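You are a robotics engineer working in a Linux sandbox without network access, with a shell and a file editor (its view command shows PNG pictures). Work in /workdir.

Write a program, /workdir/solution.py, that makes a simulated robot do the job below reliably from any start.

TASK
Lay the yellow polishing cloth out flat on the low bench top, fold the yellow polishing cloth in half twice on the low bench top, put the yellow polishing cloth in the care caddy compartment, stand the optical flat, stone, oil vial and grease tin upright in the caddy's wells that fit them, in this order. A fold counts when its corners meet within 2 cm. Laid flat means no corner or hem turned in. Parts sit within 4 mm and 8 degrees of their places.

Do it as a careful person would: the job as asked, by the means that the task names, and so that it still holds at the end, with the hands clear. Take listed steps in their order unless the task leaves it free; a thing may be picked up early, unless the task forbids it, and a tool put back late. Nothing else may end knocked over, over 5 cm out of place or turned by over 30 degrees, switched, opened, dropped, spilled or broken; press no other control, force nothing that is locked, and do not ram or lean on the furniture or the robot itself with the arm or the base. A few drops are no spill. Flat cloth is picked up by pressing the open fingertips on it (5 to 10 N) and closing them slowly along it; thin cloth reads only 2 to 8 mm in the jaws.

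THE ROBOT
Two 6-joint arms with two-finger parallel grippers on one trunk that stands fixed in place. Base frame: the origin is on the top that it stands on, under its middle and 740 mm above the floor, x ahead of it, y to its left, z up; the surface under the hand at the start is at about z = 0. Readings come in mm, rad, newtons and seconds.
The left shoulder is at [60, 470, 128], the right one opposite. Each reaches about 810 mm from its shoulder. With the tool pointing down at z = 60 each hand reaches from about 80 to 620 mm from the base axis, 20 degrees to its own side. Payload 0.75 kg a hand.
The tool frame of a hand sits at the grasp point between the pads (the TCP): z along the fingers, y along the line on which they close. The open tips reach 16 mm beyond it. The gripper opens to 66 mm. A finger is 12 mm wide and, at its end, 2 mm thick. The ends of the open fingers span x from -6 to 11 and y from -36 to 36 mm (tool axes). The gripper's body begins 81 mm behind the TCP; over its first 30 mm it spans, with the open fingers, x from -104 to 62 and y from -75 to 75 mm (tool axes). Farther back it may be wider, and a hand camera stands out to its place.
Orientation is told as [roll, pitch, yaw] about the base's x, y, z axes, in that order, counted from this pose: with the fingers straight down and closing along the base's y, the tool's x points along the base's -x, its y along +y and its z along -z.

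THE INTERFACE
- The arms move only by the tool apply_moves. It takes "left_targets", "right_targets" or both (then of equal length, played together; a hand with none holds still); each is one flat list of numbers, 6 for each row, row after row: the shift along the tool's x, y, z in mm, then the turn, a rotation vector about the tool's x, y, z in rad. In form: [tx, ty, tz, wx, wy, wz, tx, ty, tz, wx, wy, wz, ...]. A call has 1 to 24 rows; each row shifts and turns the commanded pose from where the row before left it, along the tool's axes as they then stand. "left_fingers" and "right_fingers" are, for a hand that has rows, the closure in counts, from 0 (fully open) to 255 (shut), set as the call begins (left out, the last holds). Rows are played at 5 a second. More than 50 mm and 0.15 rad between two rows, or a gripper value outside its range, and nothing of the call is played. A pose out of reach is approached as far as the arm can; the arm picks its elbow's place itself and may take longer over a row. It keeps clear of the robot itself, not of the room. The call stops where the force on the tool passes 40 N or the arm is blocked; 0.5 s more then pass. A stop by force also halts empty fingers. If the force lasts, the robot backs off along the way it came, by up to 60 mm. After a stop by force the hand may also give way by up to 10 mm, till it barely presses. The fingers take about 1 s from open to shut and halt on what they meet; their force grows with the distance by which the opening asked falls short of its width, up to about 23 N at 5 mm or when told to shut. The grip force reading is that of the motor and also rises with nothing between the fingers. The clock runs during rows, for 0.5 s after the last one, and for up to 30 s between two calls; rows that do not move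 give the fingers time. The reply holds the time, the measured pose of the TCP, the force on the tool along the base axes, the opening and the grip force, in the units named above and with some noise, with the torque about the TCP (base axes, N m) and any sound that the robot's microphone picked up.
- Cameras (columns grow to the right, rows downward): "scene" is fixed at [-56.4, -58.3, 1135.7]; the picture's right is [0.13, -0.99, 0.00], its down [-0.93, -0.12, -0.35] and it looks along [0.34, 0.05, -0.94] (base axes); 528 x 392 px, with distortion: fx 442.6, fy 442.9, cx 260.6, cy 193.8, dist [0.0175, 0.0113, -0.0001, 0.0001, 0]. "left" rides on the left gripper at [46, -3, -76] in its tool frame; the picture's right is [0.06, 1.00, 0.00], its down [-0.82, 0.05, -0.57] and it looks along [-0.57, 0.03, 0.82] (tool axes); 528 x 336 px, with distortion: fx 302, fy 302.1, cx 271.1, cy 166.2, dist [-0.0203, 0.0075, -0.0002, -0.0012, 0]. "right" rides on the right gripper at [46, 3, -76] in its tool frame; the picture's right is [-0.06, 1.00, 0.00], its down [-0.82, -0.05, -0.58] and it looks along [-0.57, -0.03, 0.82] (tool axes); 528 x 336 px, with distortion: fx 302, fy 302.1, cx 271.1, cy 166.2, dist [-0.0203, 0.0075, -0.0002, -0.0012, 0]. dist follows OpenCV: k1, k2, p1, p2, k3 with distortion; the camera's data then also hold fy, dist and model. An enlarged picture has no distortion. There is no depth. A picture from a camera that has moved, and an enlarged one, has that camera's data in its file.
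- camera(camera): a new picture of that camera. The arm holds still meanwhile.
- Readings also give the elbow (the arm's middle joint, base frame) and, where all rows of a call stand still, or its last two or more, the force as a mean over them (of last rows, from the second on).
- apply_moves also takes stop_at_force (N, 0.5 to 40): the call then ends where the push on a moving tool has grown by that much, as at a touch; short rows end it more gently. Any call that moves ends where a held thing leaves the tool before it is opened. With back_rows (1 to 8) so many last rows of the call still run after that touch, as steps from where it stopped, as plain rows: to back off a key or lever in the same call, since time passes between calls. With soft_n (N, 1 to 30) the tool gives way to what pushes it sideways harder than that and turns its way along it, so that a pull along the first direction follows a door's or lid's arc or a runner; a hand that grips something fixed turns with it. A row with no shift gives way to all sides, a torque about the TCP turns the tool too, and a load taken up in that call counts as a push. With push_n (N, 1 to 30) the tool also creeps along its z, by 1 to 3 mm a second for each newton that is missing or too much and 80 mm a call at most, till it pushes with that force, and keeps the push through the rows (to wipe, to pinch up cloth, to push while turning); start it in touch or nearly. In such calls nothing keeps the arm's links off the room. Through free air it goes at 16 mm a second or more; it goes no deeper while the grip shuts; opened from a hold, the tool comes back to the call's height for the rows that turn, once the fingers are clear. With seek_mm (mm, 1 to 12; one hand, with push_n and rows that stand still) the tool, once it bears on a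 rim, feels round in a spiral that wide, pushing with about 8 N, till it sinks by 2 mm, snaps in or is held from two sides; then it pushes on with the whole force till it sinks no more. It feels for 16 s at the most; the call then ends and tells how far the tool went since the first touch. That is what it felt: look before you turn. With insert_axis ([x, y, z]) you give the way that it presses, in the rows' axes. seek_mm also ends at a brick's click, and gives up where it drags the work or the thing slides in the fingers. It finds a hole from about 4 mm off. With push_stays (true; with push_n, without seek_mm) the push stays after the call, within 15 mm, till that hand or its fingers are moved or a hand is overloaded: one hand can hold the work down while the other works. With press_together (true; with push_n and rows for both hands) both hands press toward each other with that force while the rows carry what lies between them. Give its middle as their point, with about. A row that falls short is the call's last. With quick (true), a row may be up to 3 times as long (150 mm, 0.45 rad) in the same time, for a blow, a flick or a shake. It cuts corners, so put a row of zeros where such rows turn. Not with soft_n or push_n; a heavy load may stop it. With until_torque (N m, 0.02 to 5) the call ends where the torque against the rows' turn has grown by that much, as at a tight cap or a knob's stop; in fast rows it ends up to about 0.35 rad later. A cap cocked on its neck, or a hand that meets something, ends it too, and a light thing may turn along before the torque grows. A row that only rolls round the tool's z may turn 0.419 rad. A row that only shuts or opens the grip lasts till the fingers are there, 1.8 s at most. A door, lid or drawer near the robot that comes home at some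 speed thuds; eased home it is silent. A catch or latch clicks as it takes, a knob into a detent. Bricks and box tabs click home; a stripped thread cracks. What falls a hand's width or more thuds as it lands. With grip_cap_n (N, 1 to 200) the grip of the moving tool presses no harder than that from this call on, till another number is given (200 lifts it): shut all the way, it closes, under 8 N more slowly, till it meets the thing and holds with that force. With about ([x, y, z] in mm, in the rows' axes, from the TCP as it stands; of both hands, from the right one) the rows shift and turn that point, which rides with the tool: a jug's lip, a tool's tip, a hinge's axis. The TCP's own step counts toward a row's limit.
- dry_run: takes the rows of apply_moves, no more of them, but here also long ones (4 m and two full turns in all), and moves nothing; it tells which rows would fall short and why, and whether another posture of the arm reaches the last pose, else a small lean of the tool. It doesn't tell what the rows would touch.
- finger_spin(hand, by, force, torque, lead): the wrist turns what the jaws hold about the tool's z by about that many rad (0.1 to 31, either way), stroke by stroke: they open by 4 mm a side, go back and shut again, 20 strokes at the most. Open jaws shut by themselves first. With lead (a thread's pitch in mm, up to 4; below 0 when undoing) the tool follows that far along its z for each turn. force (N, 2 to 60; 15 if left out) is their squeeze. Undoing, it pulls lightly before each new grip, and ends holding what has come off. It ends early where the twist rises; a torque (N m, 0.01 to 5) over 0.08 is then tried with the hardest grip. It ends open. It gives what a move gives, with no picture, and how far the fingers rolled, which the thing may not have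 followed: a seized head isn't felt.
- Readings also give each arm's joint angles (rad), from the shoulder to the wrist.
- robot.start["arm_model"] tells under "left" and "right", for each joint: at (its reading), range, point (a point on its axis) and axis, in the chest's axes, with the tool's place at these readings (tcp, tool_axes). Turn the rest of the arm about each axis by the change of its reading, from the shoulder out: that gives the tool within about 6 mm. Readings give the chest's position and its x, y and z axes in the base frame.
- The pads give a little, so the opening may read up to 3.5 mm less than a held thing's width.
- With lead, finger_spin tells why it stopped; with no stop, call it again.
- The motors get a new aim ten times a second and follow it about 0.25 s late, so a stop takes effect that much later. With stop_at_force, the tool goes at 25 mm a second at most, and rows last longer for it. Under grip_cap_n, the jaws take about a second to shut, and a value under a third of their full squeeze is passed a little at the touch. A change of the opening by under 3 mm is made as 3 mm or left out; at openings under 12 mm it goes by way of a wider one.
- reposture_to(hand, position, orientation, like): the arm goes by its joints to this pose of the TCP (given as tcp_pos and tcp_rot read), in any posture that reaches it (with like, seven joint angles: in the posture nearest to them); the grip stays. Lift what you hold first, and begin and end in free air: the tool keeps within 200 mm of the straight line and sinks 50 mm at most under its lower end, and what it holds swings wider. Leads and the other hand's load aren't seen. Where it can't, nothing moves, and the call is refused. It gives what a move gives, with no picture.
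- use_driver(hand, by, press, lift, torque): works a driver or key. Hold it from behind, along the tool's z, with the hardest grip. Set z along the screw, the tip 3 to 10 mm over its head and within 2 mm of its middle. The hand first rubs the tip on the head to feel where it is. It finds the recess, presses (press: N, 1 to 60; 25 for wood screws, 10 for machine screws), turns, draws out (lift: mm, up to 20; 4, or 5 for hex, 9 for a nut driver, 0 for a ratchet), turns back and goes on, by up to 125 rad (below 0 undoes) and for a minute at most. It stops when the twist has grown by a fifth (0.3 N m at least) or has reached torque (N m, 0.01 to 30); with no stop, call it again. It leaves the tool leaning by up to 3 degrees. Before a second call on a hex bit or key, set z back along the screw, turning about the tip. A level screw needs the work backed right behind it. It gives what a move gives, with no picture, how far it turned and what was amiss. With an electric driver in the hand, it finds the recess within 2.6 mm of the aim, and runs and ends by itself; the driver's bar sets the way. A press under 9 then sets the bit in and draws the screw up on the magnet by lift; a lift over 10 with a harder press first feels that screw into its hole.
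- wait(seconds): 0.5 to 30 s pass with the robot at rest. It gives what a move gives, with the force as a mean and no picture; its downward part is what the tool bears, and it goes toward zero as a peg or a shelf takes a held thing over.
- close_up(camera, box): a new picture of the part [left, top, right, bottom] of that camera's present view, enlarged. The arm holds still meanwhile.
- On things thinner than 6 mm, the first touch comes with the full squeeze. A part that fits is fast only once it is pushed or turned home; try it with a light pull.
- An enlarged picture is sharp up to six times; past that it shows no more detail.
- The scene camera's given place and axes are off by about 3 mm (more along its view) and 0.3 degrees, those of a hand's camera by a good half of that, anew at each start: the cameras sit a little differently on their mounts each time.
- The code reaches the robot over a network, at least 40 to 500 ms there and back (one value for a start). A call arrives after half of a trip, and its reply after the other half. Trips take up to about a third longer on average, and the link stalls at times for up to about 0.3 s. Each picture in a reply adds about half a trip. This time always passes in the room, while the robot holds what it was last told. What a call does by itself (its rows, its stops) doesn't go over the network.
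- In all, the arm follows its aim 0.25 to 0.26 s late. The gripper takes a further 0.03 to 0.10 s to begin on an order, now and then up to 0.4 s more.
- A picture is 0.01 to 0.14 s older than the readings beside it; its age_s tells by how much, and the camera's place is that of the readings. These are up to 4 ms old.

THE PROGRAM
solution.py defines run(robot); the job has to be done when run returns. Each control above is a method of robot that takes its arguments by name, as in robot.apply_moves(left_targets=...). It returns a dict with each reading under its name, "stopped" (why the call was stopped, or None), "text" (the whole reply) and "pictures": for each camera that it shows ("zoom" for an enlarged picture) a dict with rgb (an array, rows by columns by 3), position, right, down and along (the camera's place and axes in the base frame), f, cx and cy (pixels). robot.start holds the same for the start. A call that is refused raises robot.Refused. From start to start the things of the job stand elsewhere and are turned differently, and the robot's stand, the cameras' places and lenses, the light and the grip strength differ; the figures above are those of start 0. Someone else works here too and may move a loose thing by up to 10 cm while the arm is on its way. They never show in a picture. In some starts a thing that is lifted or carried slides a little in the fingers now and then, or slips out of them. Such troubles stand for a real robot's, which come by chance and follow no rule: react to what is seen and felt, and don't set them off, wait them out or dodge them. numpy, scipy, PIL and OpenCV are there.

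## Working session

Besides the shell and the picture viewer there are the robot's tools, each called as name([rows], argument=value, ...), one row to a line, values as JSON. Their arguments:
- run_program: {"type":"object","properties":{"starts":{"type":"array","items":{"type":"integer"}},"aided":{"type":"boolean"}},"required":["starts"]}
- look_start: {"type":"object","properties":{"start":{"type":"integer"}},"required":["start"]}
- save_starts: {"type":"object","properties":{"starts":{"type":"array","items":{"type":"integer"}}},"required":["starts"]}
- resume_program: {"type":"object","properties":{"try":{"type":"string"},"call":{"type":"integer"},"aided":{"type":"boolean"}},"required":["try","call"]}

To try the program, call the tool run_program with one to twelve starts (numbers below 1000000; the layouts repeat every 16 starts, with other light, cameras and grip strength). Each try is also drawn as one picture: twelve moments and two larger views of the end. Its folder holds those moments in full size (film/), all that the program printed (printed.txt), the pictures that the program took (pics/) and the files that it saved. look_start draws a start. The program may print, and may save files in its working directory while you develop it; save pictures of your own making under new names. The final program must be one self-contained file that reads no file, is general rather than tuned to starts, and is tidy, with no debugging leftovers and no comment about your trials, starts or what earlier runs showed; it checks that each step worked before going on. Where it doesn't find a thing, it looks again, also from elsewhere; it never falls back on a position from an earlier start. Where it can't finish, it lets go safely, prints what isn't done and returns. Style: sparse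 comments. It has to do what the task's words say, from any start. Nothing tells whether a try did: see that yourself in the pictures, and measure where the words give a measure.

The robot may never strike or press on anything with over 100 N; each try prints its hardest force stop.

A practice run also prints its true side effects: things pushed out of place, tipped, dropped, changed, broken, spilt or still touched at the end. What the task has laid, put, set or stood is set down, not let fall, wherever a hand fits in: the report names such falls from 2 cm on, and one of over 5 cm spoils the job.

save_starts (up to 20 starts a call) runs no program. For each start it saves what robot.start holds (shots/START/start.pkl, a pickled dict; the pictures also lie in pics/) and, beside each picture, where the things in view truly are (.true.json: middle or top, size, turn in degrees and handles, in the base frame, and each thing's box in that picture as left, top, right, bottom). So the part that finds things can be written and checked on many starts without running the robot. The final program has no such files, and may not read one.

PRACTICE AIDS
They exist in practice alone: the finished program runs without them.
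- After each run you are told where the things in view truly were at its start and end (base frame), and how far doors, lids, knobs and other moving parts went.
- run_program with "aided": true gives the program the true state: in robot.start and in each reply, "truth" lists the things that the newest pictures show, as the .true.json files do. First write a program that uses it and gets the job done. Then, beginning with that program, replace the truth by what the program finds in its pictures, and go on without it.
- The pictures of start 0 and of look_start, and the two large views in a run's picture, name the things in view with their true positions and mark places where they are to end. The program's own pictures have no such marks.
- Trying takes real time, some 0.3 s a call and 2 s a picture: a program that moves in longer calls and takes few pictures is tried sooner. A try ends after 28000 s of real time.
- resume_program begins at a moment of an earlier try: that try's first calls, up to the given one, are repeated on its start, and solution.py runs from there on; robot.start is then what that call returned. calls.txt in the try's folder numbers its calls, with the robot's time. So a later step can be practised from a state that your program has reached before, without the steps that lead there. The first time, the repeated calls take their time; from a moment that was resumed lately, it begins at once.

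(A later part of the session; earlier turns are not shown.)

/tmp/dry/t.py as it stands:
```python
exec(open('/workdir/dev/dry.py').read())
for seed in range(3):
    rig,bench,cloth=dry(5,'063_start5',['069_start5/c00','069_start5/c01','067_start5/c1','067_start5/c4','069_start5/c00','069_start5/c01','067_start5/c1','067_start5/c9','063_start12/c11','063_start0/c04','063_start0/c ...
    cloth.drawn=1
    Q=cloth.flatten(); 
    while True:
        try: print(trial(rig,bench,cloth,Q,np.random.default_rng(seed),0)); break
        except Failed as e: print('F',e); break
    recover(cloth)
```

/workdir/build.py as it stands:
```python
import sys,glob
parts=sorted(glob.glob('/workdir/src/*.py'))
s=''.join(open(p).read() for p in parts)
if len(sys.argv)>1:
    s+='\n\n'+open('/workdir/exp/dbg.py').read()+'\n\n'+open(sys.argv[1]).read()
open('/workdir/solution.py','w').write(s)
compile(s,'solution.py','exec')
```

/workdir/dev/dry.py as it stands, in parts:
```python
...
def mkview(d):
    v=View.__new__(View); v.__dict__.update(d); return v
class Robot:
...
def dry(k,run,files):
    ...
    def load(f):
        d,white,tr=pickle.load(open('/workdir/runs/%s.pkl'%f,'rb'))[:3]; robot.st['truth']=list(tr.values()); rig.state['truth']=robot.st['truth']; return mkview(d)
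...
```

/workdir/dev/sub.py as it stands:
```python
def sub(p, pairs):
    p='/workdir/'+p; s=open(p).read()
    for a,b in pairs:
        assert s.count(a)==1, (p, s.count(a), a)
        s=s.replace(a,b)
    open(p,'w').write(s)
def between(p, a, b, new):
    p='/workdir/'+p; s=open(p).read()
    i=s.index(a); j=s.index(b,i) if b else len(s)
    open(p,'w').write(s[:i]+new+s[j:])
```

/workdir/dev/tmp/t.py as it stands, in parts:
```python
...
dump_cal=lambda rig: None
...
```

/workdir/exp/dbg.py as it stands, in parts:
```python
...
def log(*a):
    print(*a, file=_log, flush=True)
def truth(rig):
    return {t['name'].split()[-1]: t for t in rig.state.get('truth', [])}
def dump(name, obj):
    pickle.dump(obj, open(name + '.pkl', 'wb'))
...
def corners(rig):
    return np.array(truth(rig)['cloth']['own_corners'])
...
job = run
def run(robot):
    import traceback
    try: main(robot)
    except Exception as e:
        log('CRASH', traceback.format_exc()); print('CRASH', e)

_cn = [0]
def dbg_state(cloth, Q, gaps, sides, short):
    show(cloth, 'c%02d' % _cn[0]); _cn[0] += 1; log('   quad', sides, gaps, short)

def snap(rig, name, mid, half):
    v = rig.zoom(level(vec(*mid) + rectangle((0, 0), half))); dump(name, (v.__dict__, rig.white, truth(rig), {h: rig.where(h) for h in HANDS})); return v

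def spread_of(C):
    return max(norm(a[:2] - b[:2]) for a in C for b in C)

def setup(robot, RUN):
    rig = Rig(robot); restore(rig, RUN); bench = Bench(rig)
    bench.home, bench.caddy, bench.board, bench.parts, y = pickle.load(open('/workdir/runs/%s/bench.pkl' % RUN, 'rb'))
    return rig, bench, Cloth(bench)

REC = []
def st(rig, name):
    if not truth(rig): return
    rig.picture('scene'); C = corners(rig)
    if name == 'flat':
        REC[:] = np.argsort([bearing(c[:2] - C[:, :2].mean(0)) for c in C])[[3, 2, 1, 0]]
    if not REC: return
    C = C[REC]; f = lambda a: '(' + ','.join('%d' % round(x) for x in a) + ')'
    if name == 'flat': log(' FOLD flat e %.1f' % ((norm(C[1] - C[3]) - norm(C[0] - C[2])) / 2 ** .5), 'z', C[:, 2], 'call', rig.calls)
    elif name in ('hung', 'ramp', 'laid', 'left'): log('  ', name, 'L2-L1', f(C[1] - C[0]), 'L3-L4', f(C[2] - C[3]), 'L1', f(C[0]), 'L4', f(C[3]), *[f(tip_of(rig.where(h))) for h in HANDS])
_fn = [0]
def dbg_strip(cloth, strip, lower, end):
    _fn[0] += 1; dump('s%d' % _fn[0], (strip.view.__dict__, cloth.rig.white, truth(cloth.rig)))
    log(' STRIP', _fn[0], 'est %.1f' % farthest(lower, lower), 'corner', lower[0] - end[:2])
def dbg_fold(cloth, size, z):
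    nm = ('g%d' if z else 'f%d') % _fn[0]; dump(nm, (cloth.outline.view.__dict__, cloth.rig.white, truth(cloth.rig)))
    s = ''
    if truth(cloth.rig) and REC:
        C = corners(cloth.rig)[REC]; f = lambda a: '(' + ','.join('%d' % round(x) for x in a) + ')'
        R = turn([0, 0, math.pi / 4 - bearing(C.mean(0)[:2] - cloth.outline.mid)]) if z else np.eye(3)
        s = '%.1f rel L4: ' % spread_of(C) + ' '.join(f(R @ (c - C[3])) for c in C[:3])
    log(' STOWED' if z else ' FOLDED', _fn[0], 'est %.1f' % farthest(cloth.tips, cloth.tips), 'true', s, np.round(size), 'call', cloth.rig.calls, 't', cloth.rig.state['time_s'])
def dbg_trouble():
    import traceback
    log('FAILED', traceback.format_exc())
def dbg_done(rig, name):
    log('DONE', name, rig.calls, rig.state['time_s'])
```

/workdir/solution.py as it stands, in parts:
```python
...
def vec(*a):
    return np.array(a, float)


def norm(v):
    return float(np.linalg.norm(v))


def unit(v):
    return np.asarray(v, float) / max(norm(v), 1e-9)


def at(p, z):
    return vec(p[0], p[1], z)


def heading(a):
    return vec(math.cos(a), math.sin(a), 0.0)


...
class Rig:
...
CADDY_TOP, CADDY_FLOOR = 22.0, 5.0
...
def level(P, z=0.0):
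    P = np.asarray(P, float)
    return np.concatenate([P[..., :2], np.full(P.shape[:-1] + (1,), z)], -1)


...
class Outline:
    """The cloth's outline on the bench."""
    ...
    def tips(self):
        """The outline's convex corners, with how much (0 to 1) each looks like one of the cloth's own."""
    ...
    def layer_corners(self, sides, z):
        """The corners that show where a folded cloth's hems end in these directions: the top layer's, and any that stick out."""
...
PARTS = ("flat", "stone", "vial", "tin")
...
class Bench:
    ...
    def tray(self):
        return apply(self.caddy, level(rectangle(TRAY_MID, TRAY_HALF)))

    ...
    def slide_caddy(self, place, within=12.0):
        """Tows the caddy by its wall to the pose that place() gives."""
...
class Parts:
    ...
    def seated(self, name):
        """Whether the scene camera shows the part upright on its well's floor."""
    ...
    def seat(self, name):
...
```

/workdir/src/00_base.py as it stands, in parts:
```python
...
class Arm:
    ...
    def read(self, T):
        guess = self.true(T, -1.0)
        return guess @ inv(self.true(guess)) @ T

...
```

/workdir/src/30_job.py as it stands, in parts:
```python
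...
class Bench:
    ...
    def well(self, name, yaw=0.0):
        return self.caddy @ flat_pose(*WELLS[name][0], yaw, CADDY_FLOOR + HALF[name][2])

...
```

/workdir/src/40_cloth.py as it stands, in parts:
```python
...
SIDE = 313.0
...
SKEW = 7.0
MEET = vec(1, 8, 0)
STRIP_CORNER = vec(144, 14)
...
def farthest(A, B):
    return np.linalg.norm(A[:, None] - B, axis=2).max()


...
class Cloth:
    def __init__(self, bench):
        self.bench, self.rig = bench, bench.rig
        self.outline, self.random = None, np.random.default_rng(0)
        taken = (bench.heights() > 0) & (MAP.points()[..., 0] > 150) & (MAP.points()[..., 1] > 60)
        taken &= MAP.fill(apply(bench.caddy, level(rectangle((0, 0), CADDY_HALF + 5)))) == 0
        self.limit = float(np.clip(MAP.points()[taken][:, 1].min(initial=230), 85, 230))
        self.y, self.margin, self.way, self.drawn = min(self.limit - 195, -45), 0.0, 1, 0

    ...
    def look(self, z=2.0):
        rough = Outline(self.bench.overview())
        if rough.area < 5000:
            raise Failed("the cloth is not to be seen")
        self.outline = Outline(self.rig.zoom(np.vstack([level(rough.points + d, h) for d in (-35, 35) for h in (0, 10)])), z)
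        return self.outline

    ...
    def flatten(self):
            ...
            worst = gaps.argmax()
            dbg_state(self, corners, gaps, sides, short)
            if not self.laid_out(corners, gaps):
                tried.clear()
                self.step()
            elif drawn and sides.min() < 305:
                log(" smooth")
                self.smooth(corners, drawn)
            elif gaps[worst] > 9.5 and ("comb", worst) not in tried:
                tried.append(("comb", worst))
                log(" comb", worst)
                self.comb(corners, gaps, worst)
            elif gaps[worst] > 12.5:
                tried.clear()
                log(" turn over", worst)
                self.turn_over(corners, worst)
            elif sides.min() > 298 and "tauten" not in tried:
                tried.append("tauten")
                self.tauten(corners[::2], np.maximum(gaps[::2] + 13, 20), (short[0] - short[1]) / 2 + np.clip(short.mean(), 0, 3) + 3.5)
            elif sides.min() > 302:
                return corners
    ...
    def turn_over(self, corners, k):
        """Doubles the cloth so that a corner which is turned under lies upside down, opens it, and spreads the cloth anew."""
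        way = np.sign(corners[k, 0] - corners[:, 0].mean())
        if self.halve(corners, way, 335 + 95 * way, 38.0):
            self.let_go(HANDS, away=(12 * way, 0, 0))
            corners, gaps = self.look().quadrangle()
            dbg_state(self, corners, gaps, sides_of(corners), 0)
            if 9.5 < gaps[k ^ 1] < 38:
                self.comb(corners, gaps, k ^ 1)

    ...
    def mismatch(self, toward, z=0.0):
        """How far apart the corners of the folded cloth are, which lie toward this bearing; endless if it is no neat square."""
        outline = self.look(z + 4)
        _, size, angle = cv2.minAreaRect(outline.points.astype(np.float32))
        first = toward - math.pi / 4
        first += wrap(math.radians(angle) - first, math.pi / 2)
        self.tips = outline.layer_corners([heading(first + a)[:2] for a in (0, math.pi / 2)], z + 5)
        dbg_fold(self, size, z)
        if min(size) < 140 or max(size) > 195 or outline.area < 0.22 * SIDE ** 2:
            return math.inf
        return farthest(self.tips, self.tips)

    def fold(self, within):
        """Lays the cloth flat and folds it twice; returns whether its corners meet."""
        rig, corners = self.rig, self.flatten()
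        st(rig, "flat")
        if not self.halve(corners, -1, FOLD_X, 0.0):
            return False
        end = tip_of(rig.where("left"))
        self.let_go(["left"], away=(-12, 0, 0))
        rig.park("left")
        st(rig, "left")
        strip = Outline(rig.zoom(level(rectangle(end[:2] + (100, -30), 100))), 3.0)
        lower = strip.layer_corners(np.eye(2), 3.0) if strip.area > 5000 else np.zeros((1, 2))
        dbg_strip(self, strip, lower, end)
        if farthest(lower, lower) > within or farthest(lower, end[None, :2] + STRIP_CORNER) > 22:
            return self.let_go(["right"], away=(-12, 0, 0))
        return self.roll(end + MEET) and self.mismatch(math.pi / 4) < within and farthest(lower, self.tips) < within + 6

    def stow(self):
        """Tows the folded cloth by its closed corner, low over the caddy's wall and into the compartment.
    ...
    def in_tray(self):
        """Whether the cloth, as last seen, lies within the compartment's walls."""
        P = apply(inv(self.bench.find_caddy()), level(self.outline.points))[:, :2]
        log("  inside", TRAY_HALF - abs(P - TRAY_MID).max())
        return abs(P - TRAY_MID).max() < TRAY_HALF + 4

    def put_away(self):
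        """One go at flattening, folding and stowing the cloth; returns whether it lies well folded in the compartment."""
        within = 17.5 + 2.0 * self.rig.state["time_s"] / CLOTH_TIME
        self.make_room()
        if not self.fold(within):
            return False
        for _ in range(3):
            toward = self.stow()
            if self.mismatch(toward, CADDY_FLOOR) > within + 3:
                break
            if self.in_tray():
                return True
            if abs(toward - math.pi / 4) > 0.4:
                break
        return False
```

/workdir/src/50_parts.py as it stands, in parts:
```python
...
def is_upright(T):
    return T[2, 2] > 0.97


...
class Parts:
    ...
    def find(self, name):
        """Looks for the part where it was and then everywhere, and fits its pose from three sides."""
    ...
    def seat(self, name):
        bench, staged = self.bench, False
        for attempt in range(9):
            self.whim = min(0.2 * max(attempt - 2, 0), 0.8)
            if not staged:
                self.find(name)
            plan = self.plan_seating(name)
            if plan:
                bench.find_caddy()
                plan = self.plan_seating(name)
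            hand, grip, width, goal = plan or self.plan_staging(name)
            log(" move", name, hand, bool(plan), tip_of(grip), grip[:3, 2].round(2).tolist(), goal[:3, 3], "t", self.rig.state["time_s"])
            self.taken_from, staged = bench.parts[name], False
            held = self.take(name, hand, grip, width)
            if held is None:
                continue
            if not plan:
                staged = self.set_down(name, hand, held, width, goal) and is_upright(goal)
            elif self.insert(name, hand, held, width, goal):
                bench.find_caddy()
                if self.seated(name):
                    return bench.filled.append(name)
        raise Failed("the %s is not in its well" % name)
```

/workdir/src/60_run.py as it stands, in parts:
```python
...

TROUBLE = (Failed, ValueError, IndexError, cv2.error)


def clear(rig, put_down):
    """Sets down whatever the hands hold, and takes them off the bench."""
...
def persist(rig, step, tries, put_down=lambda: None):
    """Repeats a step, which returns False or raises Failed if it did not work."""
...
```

```bash
cd /workdir/dev; cat > ed.py <<'E'
from sub import *
sub('src/40_cloth.py',[
('MEET = vec(1, 8, 0)','MEET = vec(-3, 12, 0)'),
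('self.outline, self.random = None, np.random.default_rng(0)','self.outline, self.top_corner, self.random = None, None, np.random.default_rng(0)'),
('elif gaps[worst] > 9.5 and ("comb", worst) not in tried:','elif gaps[worst] > 9.3 and ("comb", worst) not in tried:'),
('elif gaps[worst] > 12.5:','elif gaps[worst] > (9.3 if "tauten" in tried else 12.5):'),
('if 9.5 < gaps[k ^ 1] < 38:','if 9.3 < gaps[k ^ 1] < 38:'),
('''        self.tips = outline.layer_corners([heading(first + a)[:2] for a in (0, math.pi / 2)], z + 5)
        dbg_fold(self, size, z)
        if min(size) < 140 or max(size) > 195 or outline.area < 0.22 * SIDE ** 2:
            return math.inf
        return farthest(self.tips, self.tips)
''','''        tips = outline.layer_corners([heading(first + a)[:2] for a in (0, math.pi / 2)], z + 5)
        self.top_corner = at(tips[0], z + 5)
        dbg_fold(self, tips, size, z)
        if min(size) < 140 or outline.area < 0.22 * SIDE ** 2:
            return math.inf
        # A top layer that overshoots hides the corners under it, but makes the square larger.
        return max(farthest(tips, tips), 2 * max(size) - SIDE - 8)

    def curl(self, view):
        """How high the top corner stands up, from how far it sticks out in this slanting view across the cloth."""
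        top = self.top_corner
        outline, up, ahead = Outline(view, top[2]), self.outline.view.eye - top, unit(at(top - view.eye, 0))
        if outline.area < 5000:
            return 0.0
        reach = ((level(outline.points) - view.eye) @ ahead).max()
        return max(0.0, (reach - (top - view.eye) @ ahead) / (reach / (view.eye - top)[2] + up @ ahead / up[2]))
'''),
(' and self.mismatch(math.pi / 4) < within and farthest(lower, self.tips) < within + 6',' and self.mismatch(math.pi / 4) < within'),
('''            toward = self.stow()
            if self.mismatch(toward, CADDY_FLOOR) > within + 3:
                break
            if self.in_tray():
                return True
''','''            toward = self.stow()
            aslant = self.rig.look("right")
            apart = self.mismatch(toward, CADDY_FLOOR)
            if apart > within + 0.5:
                break
            if self.in_tray():
                dbg_curl(self, aslant)
                return True
'''),
('''    def put_away(self):''','''    def still_stowed(self):
        outline = self.look(CADDY_FLOOR + 4)
        return outline.area < 0.32 * SIDE ** 2 and norm(outline.mid - self.bench.tray().mean(0)[:2]) < 45

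    def put_away(self):'''),
])
between('src/60_run.py','def run(robot):',None,'''def run(robot):
    rig = Rig(robot)
    bench = Bench(rig)
    parts, done = Parts(bench), set()

    def seat_all():
        for name in PARTS:
            if name not in done:
                persist(rig, lambda: parts.seat(name), 3, parts.abandon)
                done.add(name)
                dbg_done(rig, name)

    def bring_back():
        bench.slide_caddy(lambda: bench.home)
        done.add("caddy")
        if not cloth.still_stowed():
            done.discard("cloth")
        bench.filled = [name for name in bench.filled if parts.seated(name)]
        done.difference_update(set(PARTS) - set(bench.filled))

    try:
        persist(rig, bench.calibrate, 3)
        persist(rig, bench.survey, 3)
        cloth = Cloth(bench)
        persist(rig, cloth.put_away, 30, cloth.abandon)
        done.add("cloth")
        dbg_done(rig, "cloth")
        try:
            seat_all()
        finally:
            persist(rig, bring_back, 3)
        seat_all()
        persist(rig, rig.park, 2)
    except Failed as failure:
        print("Stopped:", failure)
    undone = [words for key, words in GOALS.items() if key not in done]
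    print("Not done: " + "; ".join(undone) if undone else "Done.")
''')
sub('src/60_run.py',[('TROUBLE = (Failed, ValueError, IndexError, cv2.error)\n','''TROUBLE = (Failed, ValueError, IndexError, cv2.error)
GOALS = {"cloth": "cloth laid flat, folded and put in the compartment", **{name: name + " in its well" for name in PARTS},
         "caddy": "caddy in its place"}
''')])
sub('exp/dbg.py',[('def dbg_fold(cloth, size, z):','def dbg_fold(cloth, tips, size, z):'),("'est %.1f' % farthest(cloth.tips, cloth.tips), 'true'","'est %.1f' % farthest(tips, tips), 'true'"),
('def dbg_trouble():','''def dbg_curl(cloth, view):
    dump('h%d' % _fn[0], (view.__dict__, cloth.top_corner, cloth.outline.view.eye, truth(cloth.rig)))
    try: log(' CURL %.1f' % cloth.curl(view), view.fixed, corners(cloth.rig)[:, 2] if truth(cloth.rig) else '')
    except Exception as e: log(' CURL failed', e)
def dbg_trouble():''')])
E
python3 ed.py; cat > ../exp/e57.py <<'E'
class TimeUp(Exception): pass
_state = dbg_state
def dbg_state(cloth, *a):
    if not _cn[0]:
        dump_cal(cloth.rig); b = cloth.bench; dump('bench', (b.home, b.caddy, b.board, b.parts, cloth.y))
    _state(cloth, *a)
    if cloth.rig.state['time_s'] > 1700: raise TimeUp

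def main(robot):
    try: job(robot)
    except TimeUp: log('TIMEUP'); print('time up')
E
cd ..; python3 build.py exp/e57.py; python3 -m pyflakes solution.py 2>&1 | head; cat dev/tmp/t.py | head -30; cat dev/dry.py | head -60
```

```text
python3.13: No module named pyflakes
exec(open('/workdir/dev/dry.py').read())
rig,bench,cloth=dry(0,'070_start0',['080_start0/c00','080_start0/c01','080_start0/f0','080_start0/f0','070_start0/g0'])
d=pickle.load(open('/workdir/runs/080_start0/s0.pkl','rb'))[0]; rig.zoom=lambda P: mkview(d)
dump_cal=lambda rig: None
cloth.mm=cloth.mismatch
cloth.mismatch=lambda *a: cloth.mm(*a)-5
print(cloth.put_away())
cloth.abandon(); clear(rig, cloth.abandon); p=Parts(bench); p.holder='right'; p.abandon(); clear(rig,lambda: [][0])
import sys,pickle,glob
exec(compile(open('/workdir/solution.py').read(),'solution.py','exec'))
def mkview(d):
    v=View.__new__(View); v.__dict__.update(d); return v
class Robot:
    class Refused(Exception): pass
    def __init__(s,k):
        s.start=pickle.load(open(f'/workdir/shots/{k}/start.pkl','rb')); s.st={k:v for k,v in s.start.items() if k!='pictures'}; s.st['text']=''; s.st['stopped']=None
    def T(s,h): return pose(s.st[h+'_tcp_pos'],Rotation.from_euler('xyz',s.st[h+'_tcp_rot']).as_matrix()@DOWN_AXES)
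    def put(s,h,T):
        s.st[h+'_tcp_pos']=T[:3,3].tolist(); s.st[h+'_tcp_rot']=Rotation.from_matrix(T[:3,:3]@DOWN_AXES).as_euler('xyz').tolist()
    def apply_moves(s,**a):
        n=0
        for h in HANDS:
            if h+'_targets' in a:
                T=s.T(h); rows=np.reshape(a[h+'_targets'],(-1,6)); n=len(rows); assert 1<=n<=24
                for r in rows:
                    assert norm(r[:3])<=50 and norm(r[3:])<=0.15,(r,)
                    T=T@pose(r[:3],turn(r[3:]))
                if 'push_n' in a: T=shifted(T,-UP*tip_of(T)[2])
                s.put(h,T)
                if h+'_fingers' in a: s.st[h+'_grip_width']=max(2.7,66*(1-a[h+'_fingers']/255))
        s.st['time_s']+=0.2*n+0.9
        return dict(s.st)
    def reposture_to(s,hand,position,orientation,like=None):
        s.st[hand+'_tcp_pos']=position; s.st[hand+'_tcp_rot']=orientation; return dict(s.st)
    def camera(s,camera): return {**s.st,'pictures':s.start['pictures']}
def dry(k,run,files):
    robot=Robot(k); rig=Rig(robot); bench=Bench(rig)
    bench.home,bench.caddy,bench.board,bench.parts,y=pickle.load(open('/workdir/runs/%s/bench.pkl'%run,'rb'))
    cloth=Cloth(bench); files=list(files)
    def load(f):
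        d,white,tr=pickle.load(open('/workdir/runs/%s.pkl'%f,'rb'))[:3]; robot.st['truth']=list(tr.values()); rig.state['truth']=robot.st['truth']; return mkview(d)
    cur=[load(files[0])]
    def look(z=2.0):
        rig.park(); cur[0]=load(files.pop(0) if len(files)>1 else files[0]); cloth.outline=Outline(cur[0],z); return cloth.outline
    cloth.look=look; rig.zoom=lambda P: cur[0]; bench.find_caddy=lambda *a: bench.caddy
    return rig,bench,cloth
```

```bash
cd /workdir/dev; cat > ed.py <<'E'
from sub import *
sub('src/50_parts.py',[('''            if not staged:
                self.find(name)
''','''            if not staged:
                T = self.find(name)
                if is_upright(T) and norm((T - bench.well(name))[:3, 3] * (1, 1, 0.5)) < 4:
                    return bench.filled.append(name)
''')])
E
python3 ed.py; cd ..; python3 build.py exp/e57.py; cd dev/tmp; cat > t.py <<'E'
exec(open('/workdir/dev/dry.py').read())
rig,bench,cloth=dry(0,'070_start0',['080_start0/c00','080_start0/c01','080_start0/f0','080_start0/f0','070_start0/g0'])
d=pickle.load(open('/workdir/runs/080_start0/s0.pkl','rb'))[0]; rig.zoom=lambda P: mkview(d)
dump_cal=lambda rig: None
cloth.mm=cloth.mismatch
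cloth.mismatch=lambda *a: cloth.mm(*a)-8
print(cloth.put_away()); print(cloth.still_stowed())
E
rm -f log.txt; python3 t.py; tail -8 log.txt
```

```text
True
True
   laid L2-L1 (316,-3,0) L3-L4 (312,-3,0) L1 (233,115,1) L4 (225,-200,1) (234,98,13) (234,-188,13)
   left L2-L1 (316,-3,0) L3-L4 (312,-3,0) L1 (233,115,1) L4 (225,-200,1) (203,719,234) (234,-188,13)
 STRIP 1 est 3.3 corner [147.6  13.5]
 FOLDED 1 est 19.3 true 19.4 rel L4: (-6,13,-6) (-4,19,-4) (-4,12,1) [163. 161.] call 44 t 92.30000000000001
  pinch [('right', array([-0.9, -2.3,  0. ]), 2.7)]
 STOWED 1 est 23.7 true 21.1 rel L4: (-8,19,-5) (-7,19,-3) (-9,17,3) [166. 167.] call 62 t 132.4
  inside 17.90111516896465
 CURL 0.0 False [14. 11.  6.  8.]
```

run_program(starts=[32,33,34,35,36,37,38,39,40,41,42,43], aided=true)

```text
start 32: the program ran to its end; ended at 1772 s after 896 calls; force stops 0; side effects: none; picture: runs/082_start32/film.png
truly, at the start (base frame, mm): yellow polishing cloth middle [420.0, 336.0, 20.0], its own corners [[476.0, 338.0, 1.0], [420.0, 444.0, 16.0], [404.0, 343.0, 84.0], [357.0, 239.0, 1.0]], 24% lying open; low bench top top [230.0, -200.0, 0.0], turned 90.0 degrees; care caddy compartment top [417.0, -125.0, 5.0], turned 161.0 degrees; wooden care caddy middle [405.0, -158.0, 11.0], turned 161.0 degrees; round optical flat middle [302.0, 496.0, 34.0], turned -50.0 degrees; red deburring stone middle [232.0, 338.0, 35.0], turned 44.0 degrees; small oil vial middle [245.0, 252.0, 54.0], turned 174.0 degrees; small grease tin middle [267.0, 402.0, 36.0], turned 88.0 degrees; grey care kit board middle [266.0, 375.0, 9.0], turned 88.0 degrees
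truly, at the end (base frame, mm): yellow polishing cloth middle [497.0, -52.0, 8.0], its own corners [[528.0, 128.0, 9.0], [391.0, -127.0, 2.0], [453.0, -228.0, 1.0], [449.0, 85.0, 1.0]], 36% lying open; low bench top top [230.0, -200.0, 0.0], turned 90.0 degrees; care caddy compartment top [413.0, -417.0, 5.0], turned 160.0 degrees; wooden care caddy middle [401.0, -450.0, 11.0], turned 160.0 degrees; round optical flat middle [302.0, 496.0, 34.0], turned -50.0 degrees; red deburring stone middle [232.0, 338.0, 35.0], turned 44.0 degrees; small oil vial middle [245.0, 252.0, 54.0], turned 174.0 degrees; small grease tin middle [267.0, 402.0, 36.0], turned 88.0 degrees; grey care kit board middle [266.0, 375.0, 9.0], turned 88.0 degrees
time up

start 33: the program ran to its end; ended at 929 s after 533 calls; force stops 0; side effects: none; picture: runs/082_start33/film.png
truly, at the start (base frame, mm): yellow polishing cloth middle [495.0, 391.0, 22.0], its own corners [[538.0, 412.0, 1.0], [456.0, 480.0, 1.0], [553.0, 392.0, 1.0], [508.0, 238.0, 1.0]], 21% lying open; low bench top top [230.0, -200.0, 0.0], turned 90.0 degrees; care caddy compartment top [440.0, -223.0, 5.0], turned 6.0 degrees; wooden care caddy middle [436.0, -189.0, 11.0], turned 6.0 degrees; round optical flat middle [223.0, 482.0, 34.0], turned -4.0 degrees; red deburring stone middle [230.0, 322.0, 35.0], turned -124.0 degrees; small oil vial middle [331.0, 261.0, 14.0], turned -89.0 degrees; small grease tin middle [342.0, 400.0, 18.0], turned -89.0 degrees; grey care kit board middle [256.0, 375.0, 9.0], turned 89.0 degrees
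truly, at the end (base frame, mm): yellow polishing cloth middle [446.0, -219.0, 10.0], its own corners [[355.0, -159.0, 11.0], [363.0, -159.0, 6.0], [361.0, -159.0, 11.0], [351.0, -168.0, 9.0]], 26% lying open; low bench top top [230.0, -200.0, 0.0], turned 90.0 degrees; care caddy compartment top [437.0, -219.0, 5.0], turned 6.0 degrees; wooden care caddy middle [434.0, -184.0, 11.0], turned 6.0 degrees; round optical flat middle [337.0, -81.0, 21.0], turned -78.0 degrees; red deburring stone middle [401.0, -75.0, 22.0], turned -174.0 degrees; small oil vial middle [452.0, -68.0, 41.0], turned 143.0 degrees; small grease tin middle [509.0, -63.0, 23.0], turned 54.0 degrees; grey care kit board middle [255.0, 374.0, 9.0], turned 89.0 degrees
Done.

start 34: the program ran to its end; ended at 1769 s after 841 calls; force stops 0; side effects: none; picture: runs/082_start34/film.png
truly, at the start (base frame, mm): yellow polishing cloth middle [489.0, 368.0, 22.0], its own corners [[537.0, 363.0, 1.0], [501.0, 458.0, 1.0], [549.0, 340.0, 11.0], [413.0, 237.0, 1.0]], 22% lying open; low bench top top [230.0, -200.0, 0.0], turned 90.0 degrees; care caddy compartment top [429.0, -220.0, 5.0], turned 142.0 degrees; wooden care caddy middle [408.0, -248.0, 11.0], turned 142.0 degrees; round optical flat middle [235.0, 467.0, 34.0], turned -59.0 degrees; red deburring stone middle [230.0, 386.0, 35.0], turned 106.0 degrees; small oil vial middle [335.0, 214.0, 14.0], turned -165.0 degrees; small grease tin middle [298.0, 402.0, 36.0], turned 79.0 degrees; grey care kit board middle [265.0, 370.0, 9.0], turned 100.0 degrees
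truly, at the end (base frame, mm): yellow polishing cloth middle [216.0, -33.0, 11.0], its own corners [[152.0, -45.0, 3.0], [153.0, -42.0, 39.0], [396.0, -54.0, 1.0], [166.0, -211.0, 1.0]], 41% lying open; low bench top top [230.0, -200.0, 0.0], turned 90.0 degrees; care caddy compartment top [424.0, -487.0, 5.0], turned 142.0 degrees; wooden care caddy middle [403.0, -514.0, 11.0], turned 142.0 degrees; round optical flat middle [235.0, 467.0, 34.0], turned -59.0 degrees; red deburring stone middle [230.0, 386.0, 35.0], turned 106.0 degrees; small oil vial middle [335.0, 214.0, 14.0], turned -165.0 degrees; small grease tin middle [298.0, 402.0, 36.0], turned 79.0 degrees; grey care kit board middle [265.0, 370.0, 9.0], turned 100.0 degrees
time up

start 35: the program ran to its end; ended at 1759 s after 942 calls; force stops 0; side effects: none; picture: runs/082_start35/film.png
truly, at the start (base frame, mm): yellow polishing cloth middle [539.0, 371.0, 20.0], its own corners [[598.0, 403.0, 3.0], [514.0, 431.0, 1.0], [492.0, 428.0, 34.0], [562.0, 249.0, 1.0]], 24% lying open; low bench top top [280.0, -200.0, 0.0], turned 90.0 degrees; care caddy compartment top [460.0, -242.0, 5.0], turned 10.0 degrees; wooden care caddy middle [454.0, -208.0, 11.0], turned 10.0 degrees; round optical flat middle [344.0, 466.0, 34.0], turned 7.0 degrees; red deburring stone middle [331.0, 397.0, 35.0], turned 177.0 degrees; small oil vial middle [162.0, 305.0, 14.0], turned 67.0 degrees; small grease tin middle [323.0, 237.0, 18.0], turned -112.0 degrees; grey care kit board middle [288.0, 359.0, 9.0], turned 68.0 degrees
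truly, at the end (base frame, mm): yellow polishing cloth middle [254.0, -58.0, 10.0], its own corners [[181.0, -253.0, 1.0], [373.0, -67.0, 1.0], [200.0, 155.0, 11.0], [331.0, -58.0, 2.0]], 37% lying open; low bench top top [280.0, -200.0, 0.0], turned 90.0 degrees; care caddy compartment top [413.0, -492.0, 5.0], turned 10.0 degrees; wooden care caddy middle [407.0, -458.0, 11.0], turned 10.0 degrees; round optical flat middle [344.0, 466.0, 34.0], turned 7.0 degrees; red deburring stone middle [331.0, 397.0, 35.0], turned 177.0 degrees; small oil vial middle [162.0, 305.0, 14.0], turned 67.0 degrees; small grease tin middle [323.0, 237.0, 18.0], turned -112.0 degrees; grey care kit board middle [288.0, 359.0, 9.0], turned 68.0 degrees
time up

start 36: the program ran to its end; ended at 1472 s after 684 calls; force stops 0; side effects: none; picture: runs/082_start36/film.png
truly, at the start (base frame, mm): yellow polishing cloth middle [447.0, 386.0, 19.0], its own corners [[493.0, 380.0, 1.0], [451.0, 470.0, 1.0], [510.0, 340.0, 1.0], [386.0, 249.0, 1.0]], 22% lying open; low bench top top [180.0, -150.0, 0.0], turned 90.0 degrees; care caddy compartment top [344.0, -243.0, 5.0], turned -13.0 degrees; wooden care caddy middle [352.0, -209.0, 11.0], turned -13.0 degrees; round optical flat middle [231.0, 529.0, 22.0], turned -2.0 degrees; red deburring stone middle [124.0, 329.0, 17.0], turned 177.0 degrees; small oil vial middle [206.0, 187.0, 14.0], turned 173.0 degrees; small grease tin middle [226.0, 366.0, 36.0], turned 158.0 degrees; grey care kit board middle [194.0, 357.0, 9.0], turned 81.0 degrees
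truly, at the end (base frame, mm): yellow polishing cloth middle [342.0, -242.0, 10.0], its own corners [[270.0, -159.0, 11.0], [284.0, -160.0, 11.0], [272.0, -162.0, 6.0], [271.0, -162.0, 8.0]], 26% lying open; low bench top top [180.0, -150.0, 0.0], turned 90.0 degrees; care caddy compartment top [342.0, -246.0, 5.0], turned -12.0 degrees; wooden care caddy middle [349.0, -212.0, 11.0], turned -12.0 degrees; round optical flat middle [291.0, -85.0, 21.0], turned 141.0 degrees; red deburring stone middle [124.0, 329.0, 17.0], turned 177.0 degrees; small oil vial middle [206.0, 187.0, 14.0], turned 173.0 degrees; small grease tin middle [226.0, 366.0, 36.0], turned 158.0 degrees; grey care kit board middle [194.0, 357.0, 9.0], turned 81.0 degrees
Stopped: the flat cannot be gripped where it is
Not done: flat in its well; stone in its well; vial in its well; tin in its well

start 37: the program ran to its end; ended at 1806 s after 884 calls; force stops 0; side effects: none; picture: runs/082_start37/film.png
truly, at the start (base frame, mm): yellow polishing cloth middle [487.0, 410.0, 19.0], its own corners [[534.0, 422.0, 1.0], [481.0, 524.0, 1.0], [548.0, 389.0, 8.0], [447.0, 286.0, 1.0]], 21% lying open; low bench top top [230.0, -200.0, 0.0], turned 90.0 degrees; care caddy compartment top [359.0, -232.0, 5.0], turned -152.0 degrees; wooden care caddy middle [375.0, -263.0, 11.0], turned -152.0 degrees; round optical flat middle [297.0, 409.0, 25.0], turned 175.0 degrees; red deburring stone middle [246.0, 251.0, 9.0], turned 9.0 degrees; small oil vial middle [178.0, 306.0, 54.0], turned 43.0 degrees; small grease tin middle [205.0, 390.0, 36.0], turned 99.0 degrees; grey care kit board middle [218.0, 356.0, 9.0], turned 70.0 degrees
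truly, at the end (base frame, mm): yellow polishing cloth middle [237.0, -38.0, 9.0], its own corners [[195.0, -260.0, 21.0], [335.0, -40.0, 1.0], [223.0, 170.0, 15.0], [304.0, 24.0, 6.0]], 41% lying open; low bench top top [230.0, -200.0, 0.0], turned 90.0 degrees; care caddy compartment top [364.0, -434.0, 5.0], turned -152.0 degrees; wooden care caddy middle [380.0, -465.0, 11.0], turned -152.0 degrees; round optical flat middle [297.0, 409.0, 25.0], turned 175.0 degrees; red deburring stone middle [246.0, 251.0, 9.0], turned 9.0 degrees; small oil vial middle [178.0, 306.0, 54.0], turned 43.0 degrees; small grease tin middle [205.0, 390.0, 36.0], turned 99.0 degrees; grey care kit board middle [218.0, 356.0, 9.0], turned 70.0 degrees
time up

start 38: the program ran to its end; ended at 1720 s after 962 calls; force stops 0; side effects: none; picture: runs/082_start38/film.png
truly, at the start (base frame, mm): yellow polishing cloth middle [459.0, 325.0, 19.0], its own corners [[507.0, 325.0, 1.0], [454.0, 419.0, 1.0], [518.0, 327.0, 14.0], [424.0, 189.0, 1.0]], 21% lying open; care caddy compartment top [388.0, -300.0, 5.0], turned -84.0 degrees; wooden care caddy middle [423.0, -296.0, 11.0], turned -84.0 degrees; round optical flat middle [293.0, 235.0, 34.0], turned 90.0 degrees; red deburring stone middle [229.0, 221.0, 35.0], turned -28.0 degrees; small oil vial middle [217.0, 145.0, 14.0], turned -70.0 degrees; small grease tin middle [269.0, 310.0, 36.0], turned 144.0 degrees; grey care kit board middle [251.0, 276.0, 9.0], turned 110.0 degrees
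truly, at the end (base frame, mm): yellow polishing cloth middle [469.0, -98.0, 10.0], its own corners [[507.0, 113.0, 1.0], [398.0, -102.0, 12.0], [524.0, -312.0, 8.0], [390.0, -93.0, 13.0]], 38% lying open; low bench top top [230.0, -200.0, 0.0], turned 90.0 degrees; care caddy compartment top [365.0, -514.0, 5.0], turned -83.0 degrees; wooden care caddy middle [400.0, -510.0, 11.0], turned -83.0 degrees; round optical flat middle [293.0, 235.0, 34.0], turned 90.0 degrees; red deburring stone middle [229.0, 221.0, 35.0], turned -28.0 degrees; small oil vial middle [217.0, 145.0, 14.0], turned -70.0 degrees; small grease tin middle [269.0, 310.0, 36.0], turned 144.0 degrees
time up

start 39: the program ran to its end; ended at 1733 s after 886 calls; force stops 0; side effects: none; picture: runs/082_start39/film.png
truly, at the start (base frame, mm): yellow polishing cloth middle [481.0, 404.0, 17.0], its own corners [[524.0, 398.0, 1.0], [473.0, 495.0, 1.0], [560.0, 425.0, 12.0], [405.0, 276.0, 1.0]], 22% lying open; low bench top top [230.0, -150.0, 0.0], turned 90.0 degrees; care caddy compartment top [348.0, -211.0, 5.0], turned -69.0 degrees; wooden care caddy middle [381.0, -198.0, 11.0], turned -69.0 degrees; round optical flat middle [273.0, 523.0, 34.0], turned 160.0 degrees; red deburring stone middle [248.0, 340.0, 29.0], turned 69.0 degrees; small oil vial middle [398.0, 316.0, 14.0], turned -96.0 degrees; small grease tin middle [389.0, 512.0, 18.0], turned 95.0 degrees; grey care kit board middle [304.0, 427.0, 9.0], turned 89.0 degrees
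truly, at the end (base frame, mm): yellow polishing cloth middle [340.0, -209.0, 11.0], its own corners [[371.0, -110.0, 19.0], [362.0, -106.0, 6.0], [359.0, -108.0, 9.0], [363.0, -106.0, 12.0]], 26% lying open; low bench top top [230.0, -150.0, 0.0], turned 90.0 degrees; care caddy compartment top [346.0, -208.0, 5.0], turned -69.0 degrees; wooden care caddy middle [378.0, -195.0, 11.0], turned -69.0 degrees; round optical flat middle [452.0, -75.0, 21.0], turned 46.0 degrees; red deburring stone middle [476.0, -134.0, 22.0], turned -69.0 degrees; small oil vial middle [494.0, -182.0, 41.0], turned 18.0 degrees; small grease tin middle [515.0, -237.0, 23.0], turned 167.0 degrees; grey care kit board middle [304.0, 427.0, 9.0], turned 89.0 degrees
Done.

start 40: the program ran to its end; ended at 1715 s after 758 calls; force stops 0; side effects: none; picture: runs/082_start40/film.png
truly, at the start (base frame, mm): yellow polishing cloth middle [527.0, 373.0, 22.0], its own corners [[572.0, 365.0, 1.0], [553.0, 469.0, 1.0], [581.0, 357.0, 1.0], [474.0, 273.0, 1.0]], 21% lying open; low bench top top [230.0, -200.0, 0.0], turned 90.0 degrees; care caddy compartment top [439.0, -254.0, 5.0], turned 20.0 degrees; wooden care caddy middle [427.0, -221.0, 11.0], turned 20.0 degrees; round optical flat middle [241.0, 474.0, 34.0], turned 18.0 degrees; red deburring stone middle [242.0, 312.0, 35.0], turned 78.0 degrees; small oil vial middle [303.0, 415.0, 54.0], turned 60.0 degrees; small grease tin middle [247.0, 367.0, 36.0], turned 119.0 degrees; grey care kit board middle [249.0, 346.0, 9.0], turned 78.0 degrees
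truly, at the end (base frame, mm): yellow polishing cloth middle [322.0, -22.0, 4.0], its own corners [[174.0, -184.0, 1.0], [468.0, -147.0, 13.0], [464.0, 147.0, 9.0], [171.0, 91.0, 1.0]], 87% lying open; low bench top top [230.0, -200.0, 0.0], turned 90.0 degrees; care caddy compartment top [420.0, -502.0, 5.0], turned 20.0 degrees; wooden care caddy middle [408.0, -469.0, 11.0], turned 20.0 degrees; round optical flat middle [241.0, 474.0, 34.0], turned 18.0 degrees; red deburring stone middle [242.0, 312.0, 35.0], turned 78.0 degrees; small oil vial middle [303.0, 415.0, 54.0], turned 60.0 degrees; small grease tin middle [247.0, 367.0, 36.0], turned 119.0 degrees; grey care kit board middle [249.0, 346.0, 9.0], turned 78.0 degrees
time up

start 41: the program ran to its end; ended at 1810 s after 961 calls; force stops 0; side effects: none; picture: runs/082_start41/film.png
truly, at the start (base frame, mm): yellow polishing cloth middle [509.0, 318.0, 18.0], its own corners [[553.0, 319.0, 1.0], [500.0, 398.0, 1.0], [573.0, 329.0, 5.0], [446.0, 218.0, 1.0]], 22% lying open; low bench top top [230.0, -200.0, 0.0], turned 90.0 degrees; care caddy compartment top [443.0, -281.0, 5.0], turned -8.0 degrees; wooden care caddy middle [447.0, -246.0, 11.0], turned -8.0 degrees; round optical flat middle [258.0, 430.0, 34.0], turned 174.0 degrees; red deburring stone middle [308.0, 295.0, 9.0], turned 164.0 degrees; small oil vial middle [202.0, 219.0, 54.0], turned 142.0 degrees; small grease tin middle [173.0, 361.0, 18.0], turned -105.0 degrees; grey care kit board middle [241.0, 320.0, 9.0], turned 74.0 degrees
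truly, at the end (base frame, mm): yellow polishing cloth middle [212.0, -56.0, 10.0], its own corners [[214.0, -233.0, 3.0], [345.0, 39.0, 1.0], [301.0, 72.0, 1.0], [195.0, -215.0, 1.0]], 43% lying open; low bench top top [230.0, -200.0, 0.0], turned 90.0 degrees; care caddy compartment top [407.0, -513.0, 5.0], turned -8.0 degrees; wooden care caddy middle [412.0, -478.0, 11.0], turned -8.0 degrees; round optical flat middle [258.0, 430.0, 34.0], turned 174.0 degrees; red deburring stone middle [308.0, 295.0, 9.0], turned 164.0 degrees; small oil vial middle [202.0, 219.0, 54.0], turned 142.0 degrees; small grease tin middle [173.0, 361.0, 18.0], turned -105.0 degrees
time up

start 42: the program ran to its end; ended at 1242 s after 733 calls; force stops 0; side effects: none; picture: runs/082_start42/film.png
truly, at the start (base frame, mm): yellow polishing cloth middle [547.0, 367.0, 21.0], its own corners [[584.0, 370.0, 1.0], [526.0, 456.0, 1.0], [608.0, 385.0, 8.0], [496.0, 216.0, 1.0]], 21% lying open; low bench top top [230.0, -200.0, 0.0], turned 90.0 degrees; care caddy compartment top [353.0, -81.0, 5.0], turned -148.0 degrees; wooden care caddy middle [372.0, -111.0, 11.0], turned -148.0 degrees; round optical flat middle [296.0, 234.0, 34.0], turned 40.0 degrees; red deburring stone middle [199.0, 304.0, 9.0], turned -63.0 degrees; small oil vial middle [297.0, 400.0, 54.0], turned 77.0 degrees; small grease tin middle [234.0, 376.0, 36.0], turned 35.0 degrees; grey care kit board middle [272.0, 359.0, 9.0], turned 91.0 degrees
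truly, at the end (base frame, mm): yellow polishing cloth middle [352.0, -77.0, 9.0], its own corners [[353.0, 31.0, 15.0], [364.0, 25.0, 11.0], [354.0, 27.0, 6.0], [351.0, 29.0, 13.0]], 27% lying open; low bench top top [230.0, -200.0, 0.0], turned 90.0 degrees; care caddy compartment top [354.0, -82.0, 5.0], turned -147.0 degrees; wooden care caddy middle [373.0, -111.0, 11.0], turned -147.0 degrees; round optical flat middle [506.0, -159.0, 21.0], turned -46.0 degrees; red deburring stone middle [451.0, -192.0, 22.0], turned 33.0 degrees; small oil vial middle [407.0, -221.0, 41.0], turned -55.0 degrees; small grease tin middle [358.0, -253.0, 23.0], turned -65.0 degrees; grey care kit board middle [272.0, 359.0, 9.0], turned 91.0 degrees
Done.

start 43: the program ran to its end; ended at 848 s after 528 calls; force stops 0; side effects: none; picture: runs/082_start43/film.png
truly, at the start (base frame, mm): yellow polishing cloth middle [522.0, 449.0, 20.0], its own corners [[570.0, 465.0, 1.0], [501.0, 567.0, 1.0], [591.0, 446.0, 1.0], [498.0, 327.0, 1.0]], 21% lying open; low bench top top [230.0, -150.0, 0.0], turned 90.0 degrees; care caddy compartment top [347.0, -239.0, 5.0], turned -73.0 degrees; wooden care caddy middle [380.0, -229.0, 11.0], turned -73.0 degrees; round optical flat middle [204.0, 520.0, 22.0], turned -155.0 degrees; red deburring stone middle [326.0, 322.0, 9.0], turned 34.0 degrees; small oil vial middle [229.0, 326.0, 54.0], turned 146.0 degrees; small grease tin middle [256.0, 382.0, 36.0], turned 87.0 degrees; grey care kit board middle [255.0, 354.0, 9.0], turned 87.0 degrees
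truly, at the end (base frame, mm): yellow polishing cloth middle [344.0, -244.0, 10.0], its own corners [[384.0, -147.0, 9.0], [387.0, -147.0, 6.0], [391.0, -149.0, 14.0], [386.0, -146.0, 10.0]], 25% lying open; low bench top top [230.0, -150.0, 0.0], turned 90.0 degrees; care caddy compartment top [347.0, -239.0, 5.0], turned -73.0 degrees; wooden care caddy middle [381.0, -229.0, 11.0], turned -73.0 degrees; round optical flat middle [464.0, -115.0, 21.0], turned -129.0 degrees; red deburring stone middle [482.0, -178.0, 22.0], turned -73.0 degrees; small oil vial middle [497.0, -226.0, 41.0], turned 73.0 degrees; small grease tin middle [513.0, -283.0, 23.0], turned -44.0 degrees; grey care kit board middle [255.0, 354.0, 9.0], turned 87.0 degrees
Done.
```

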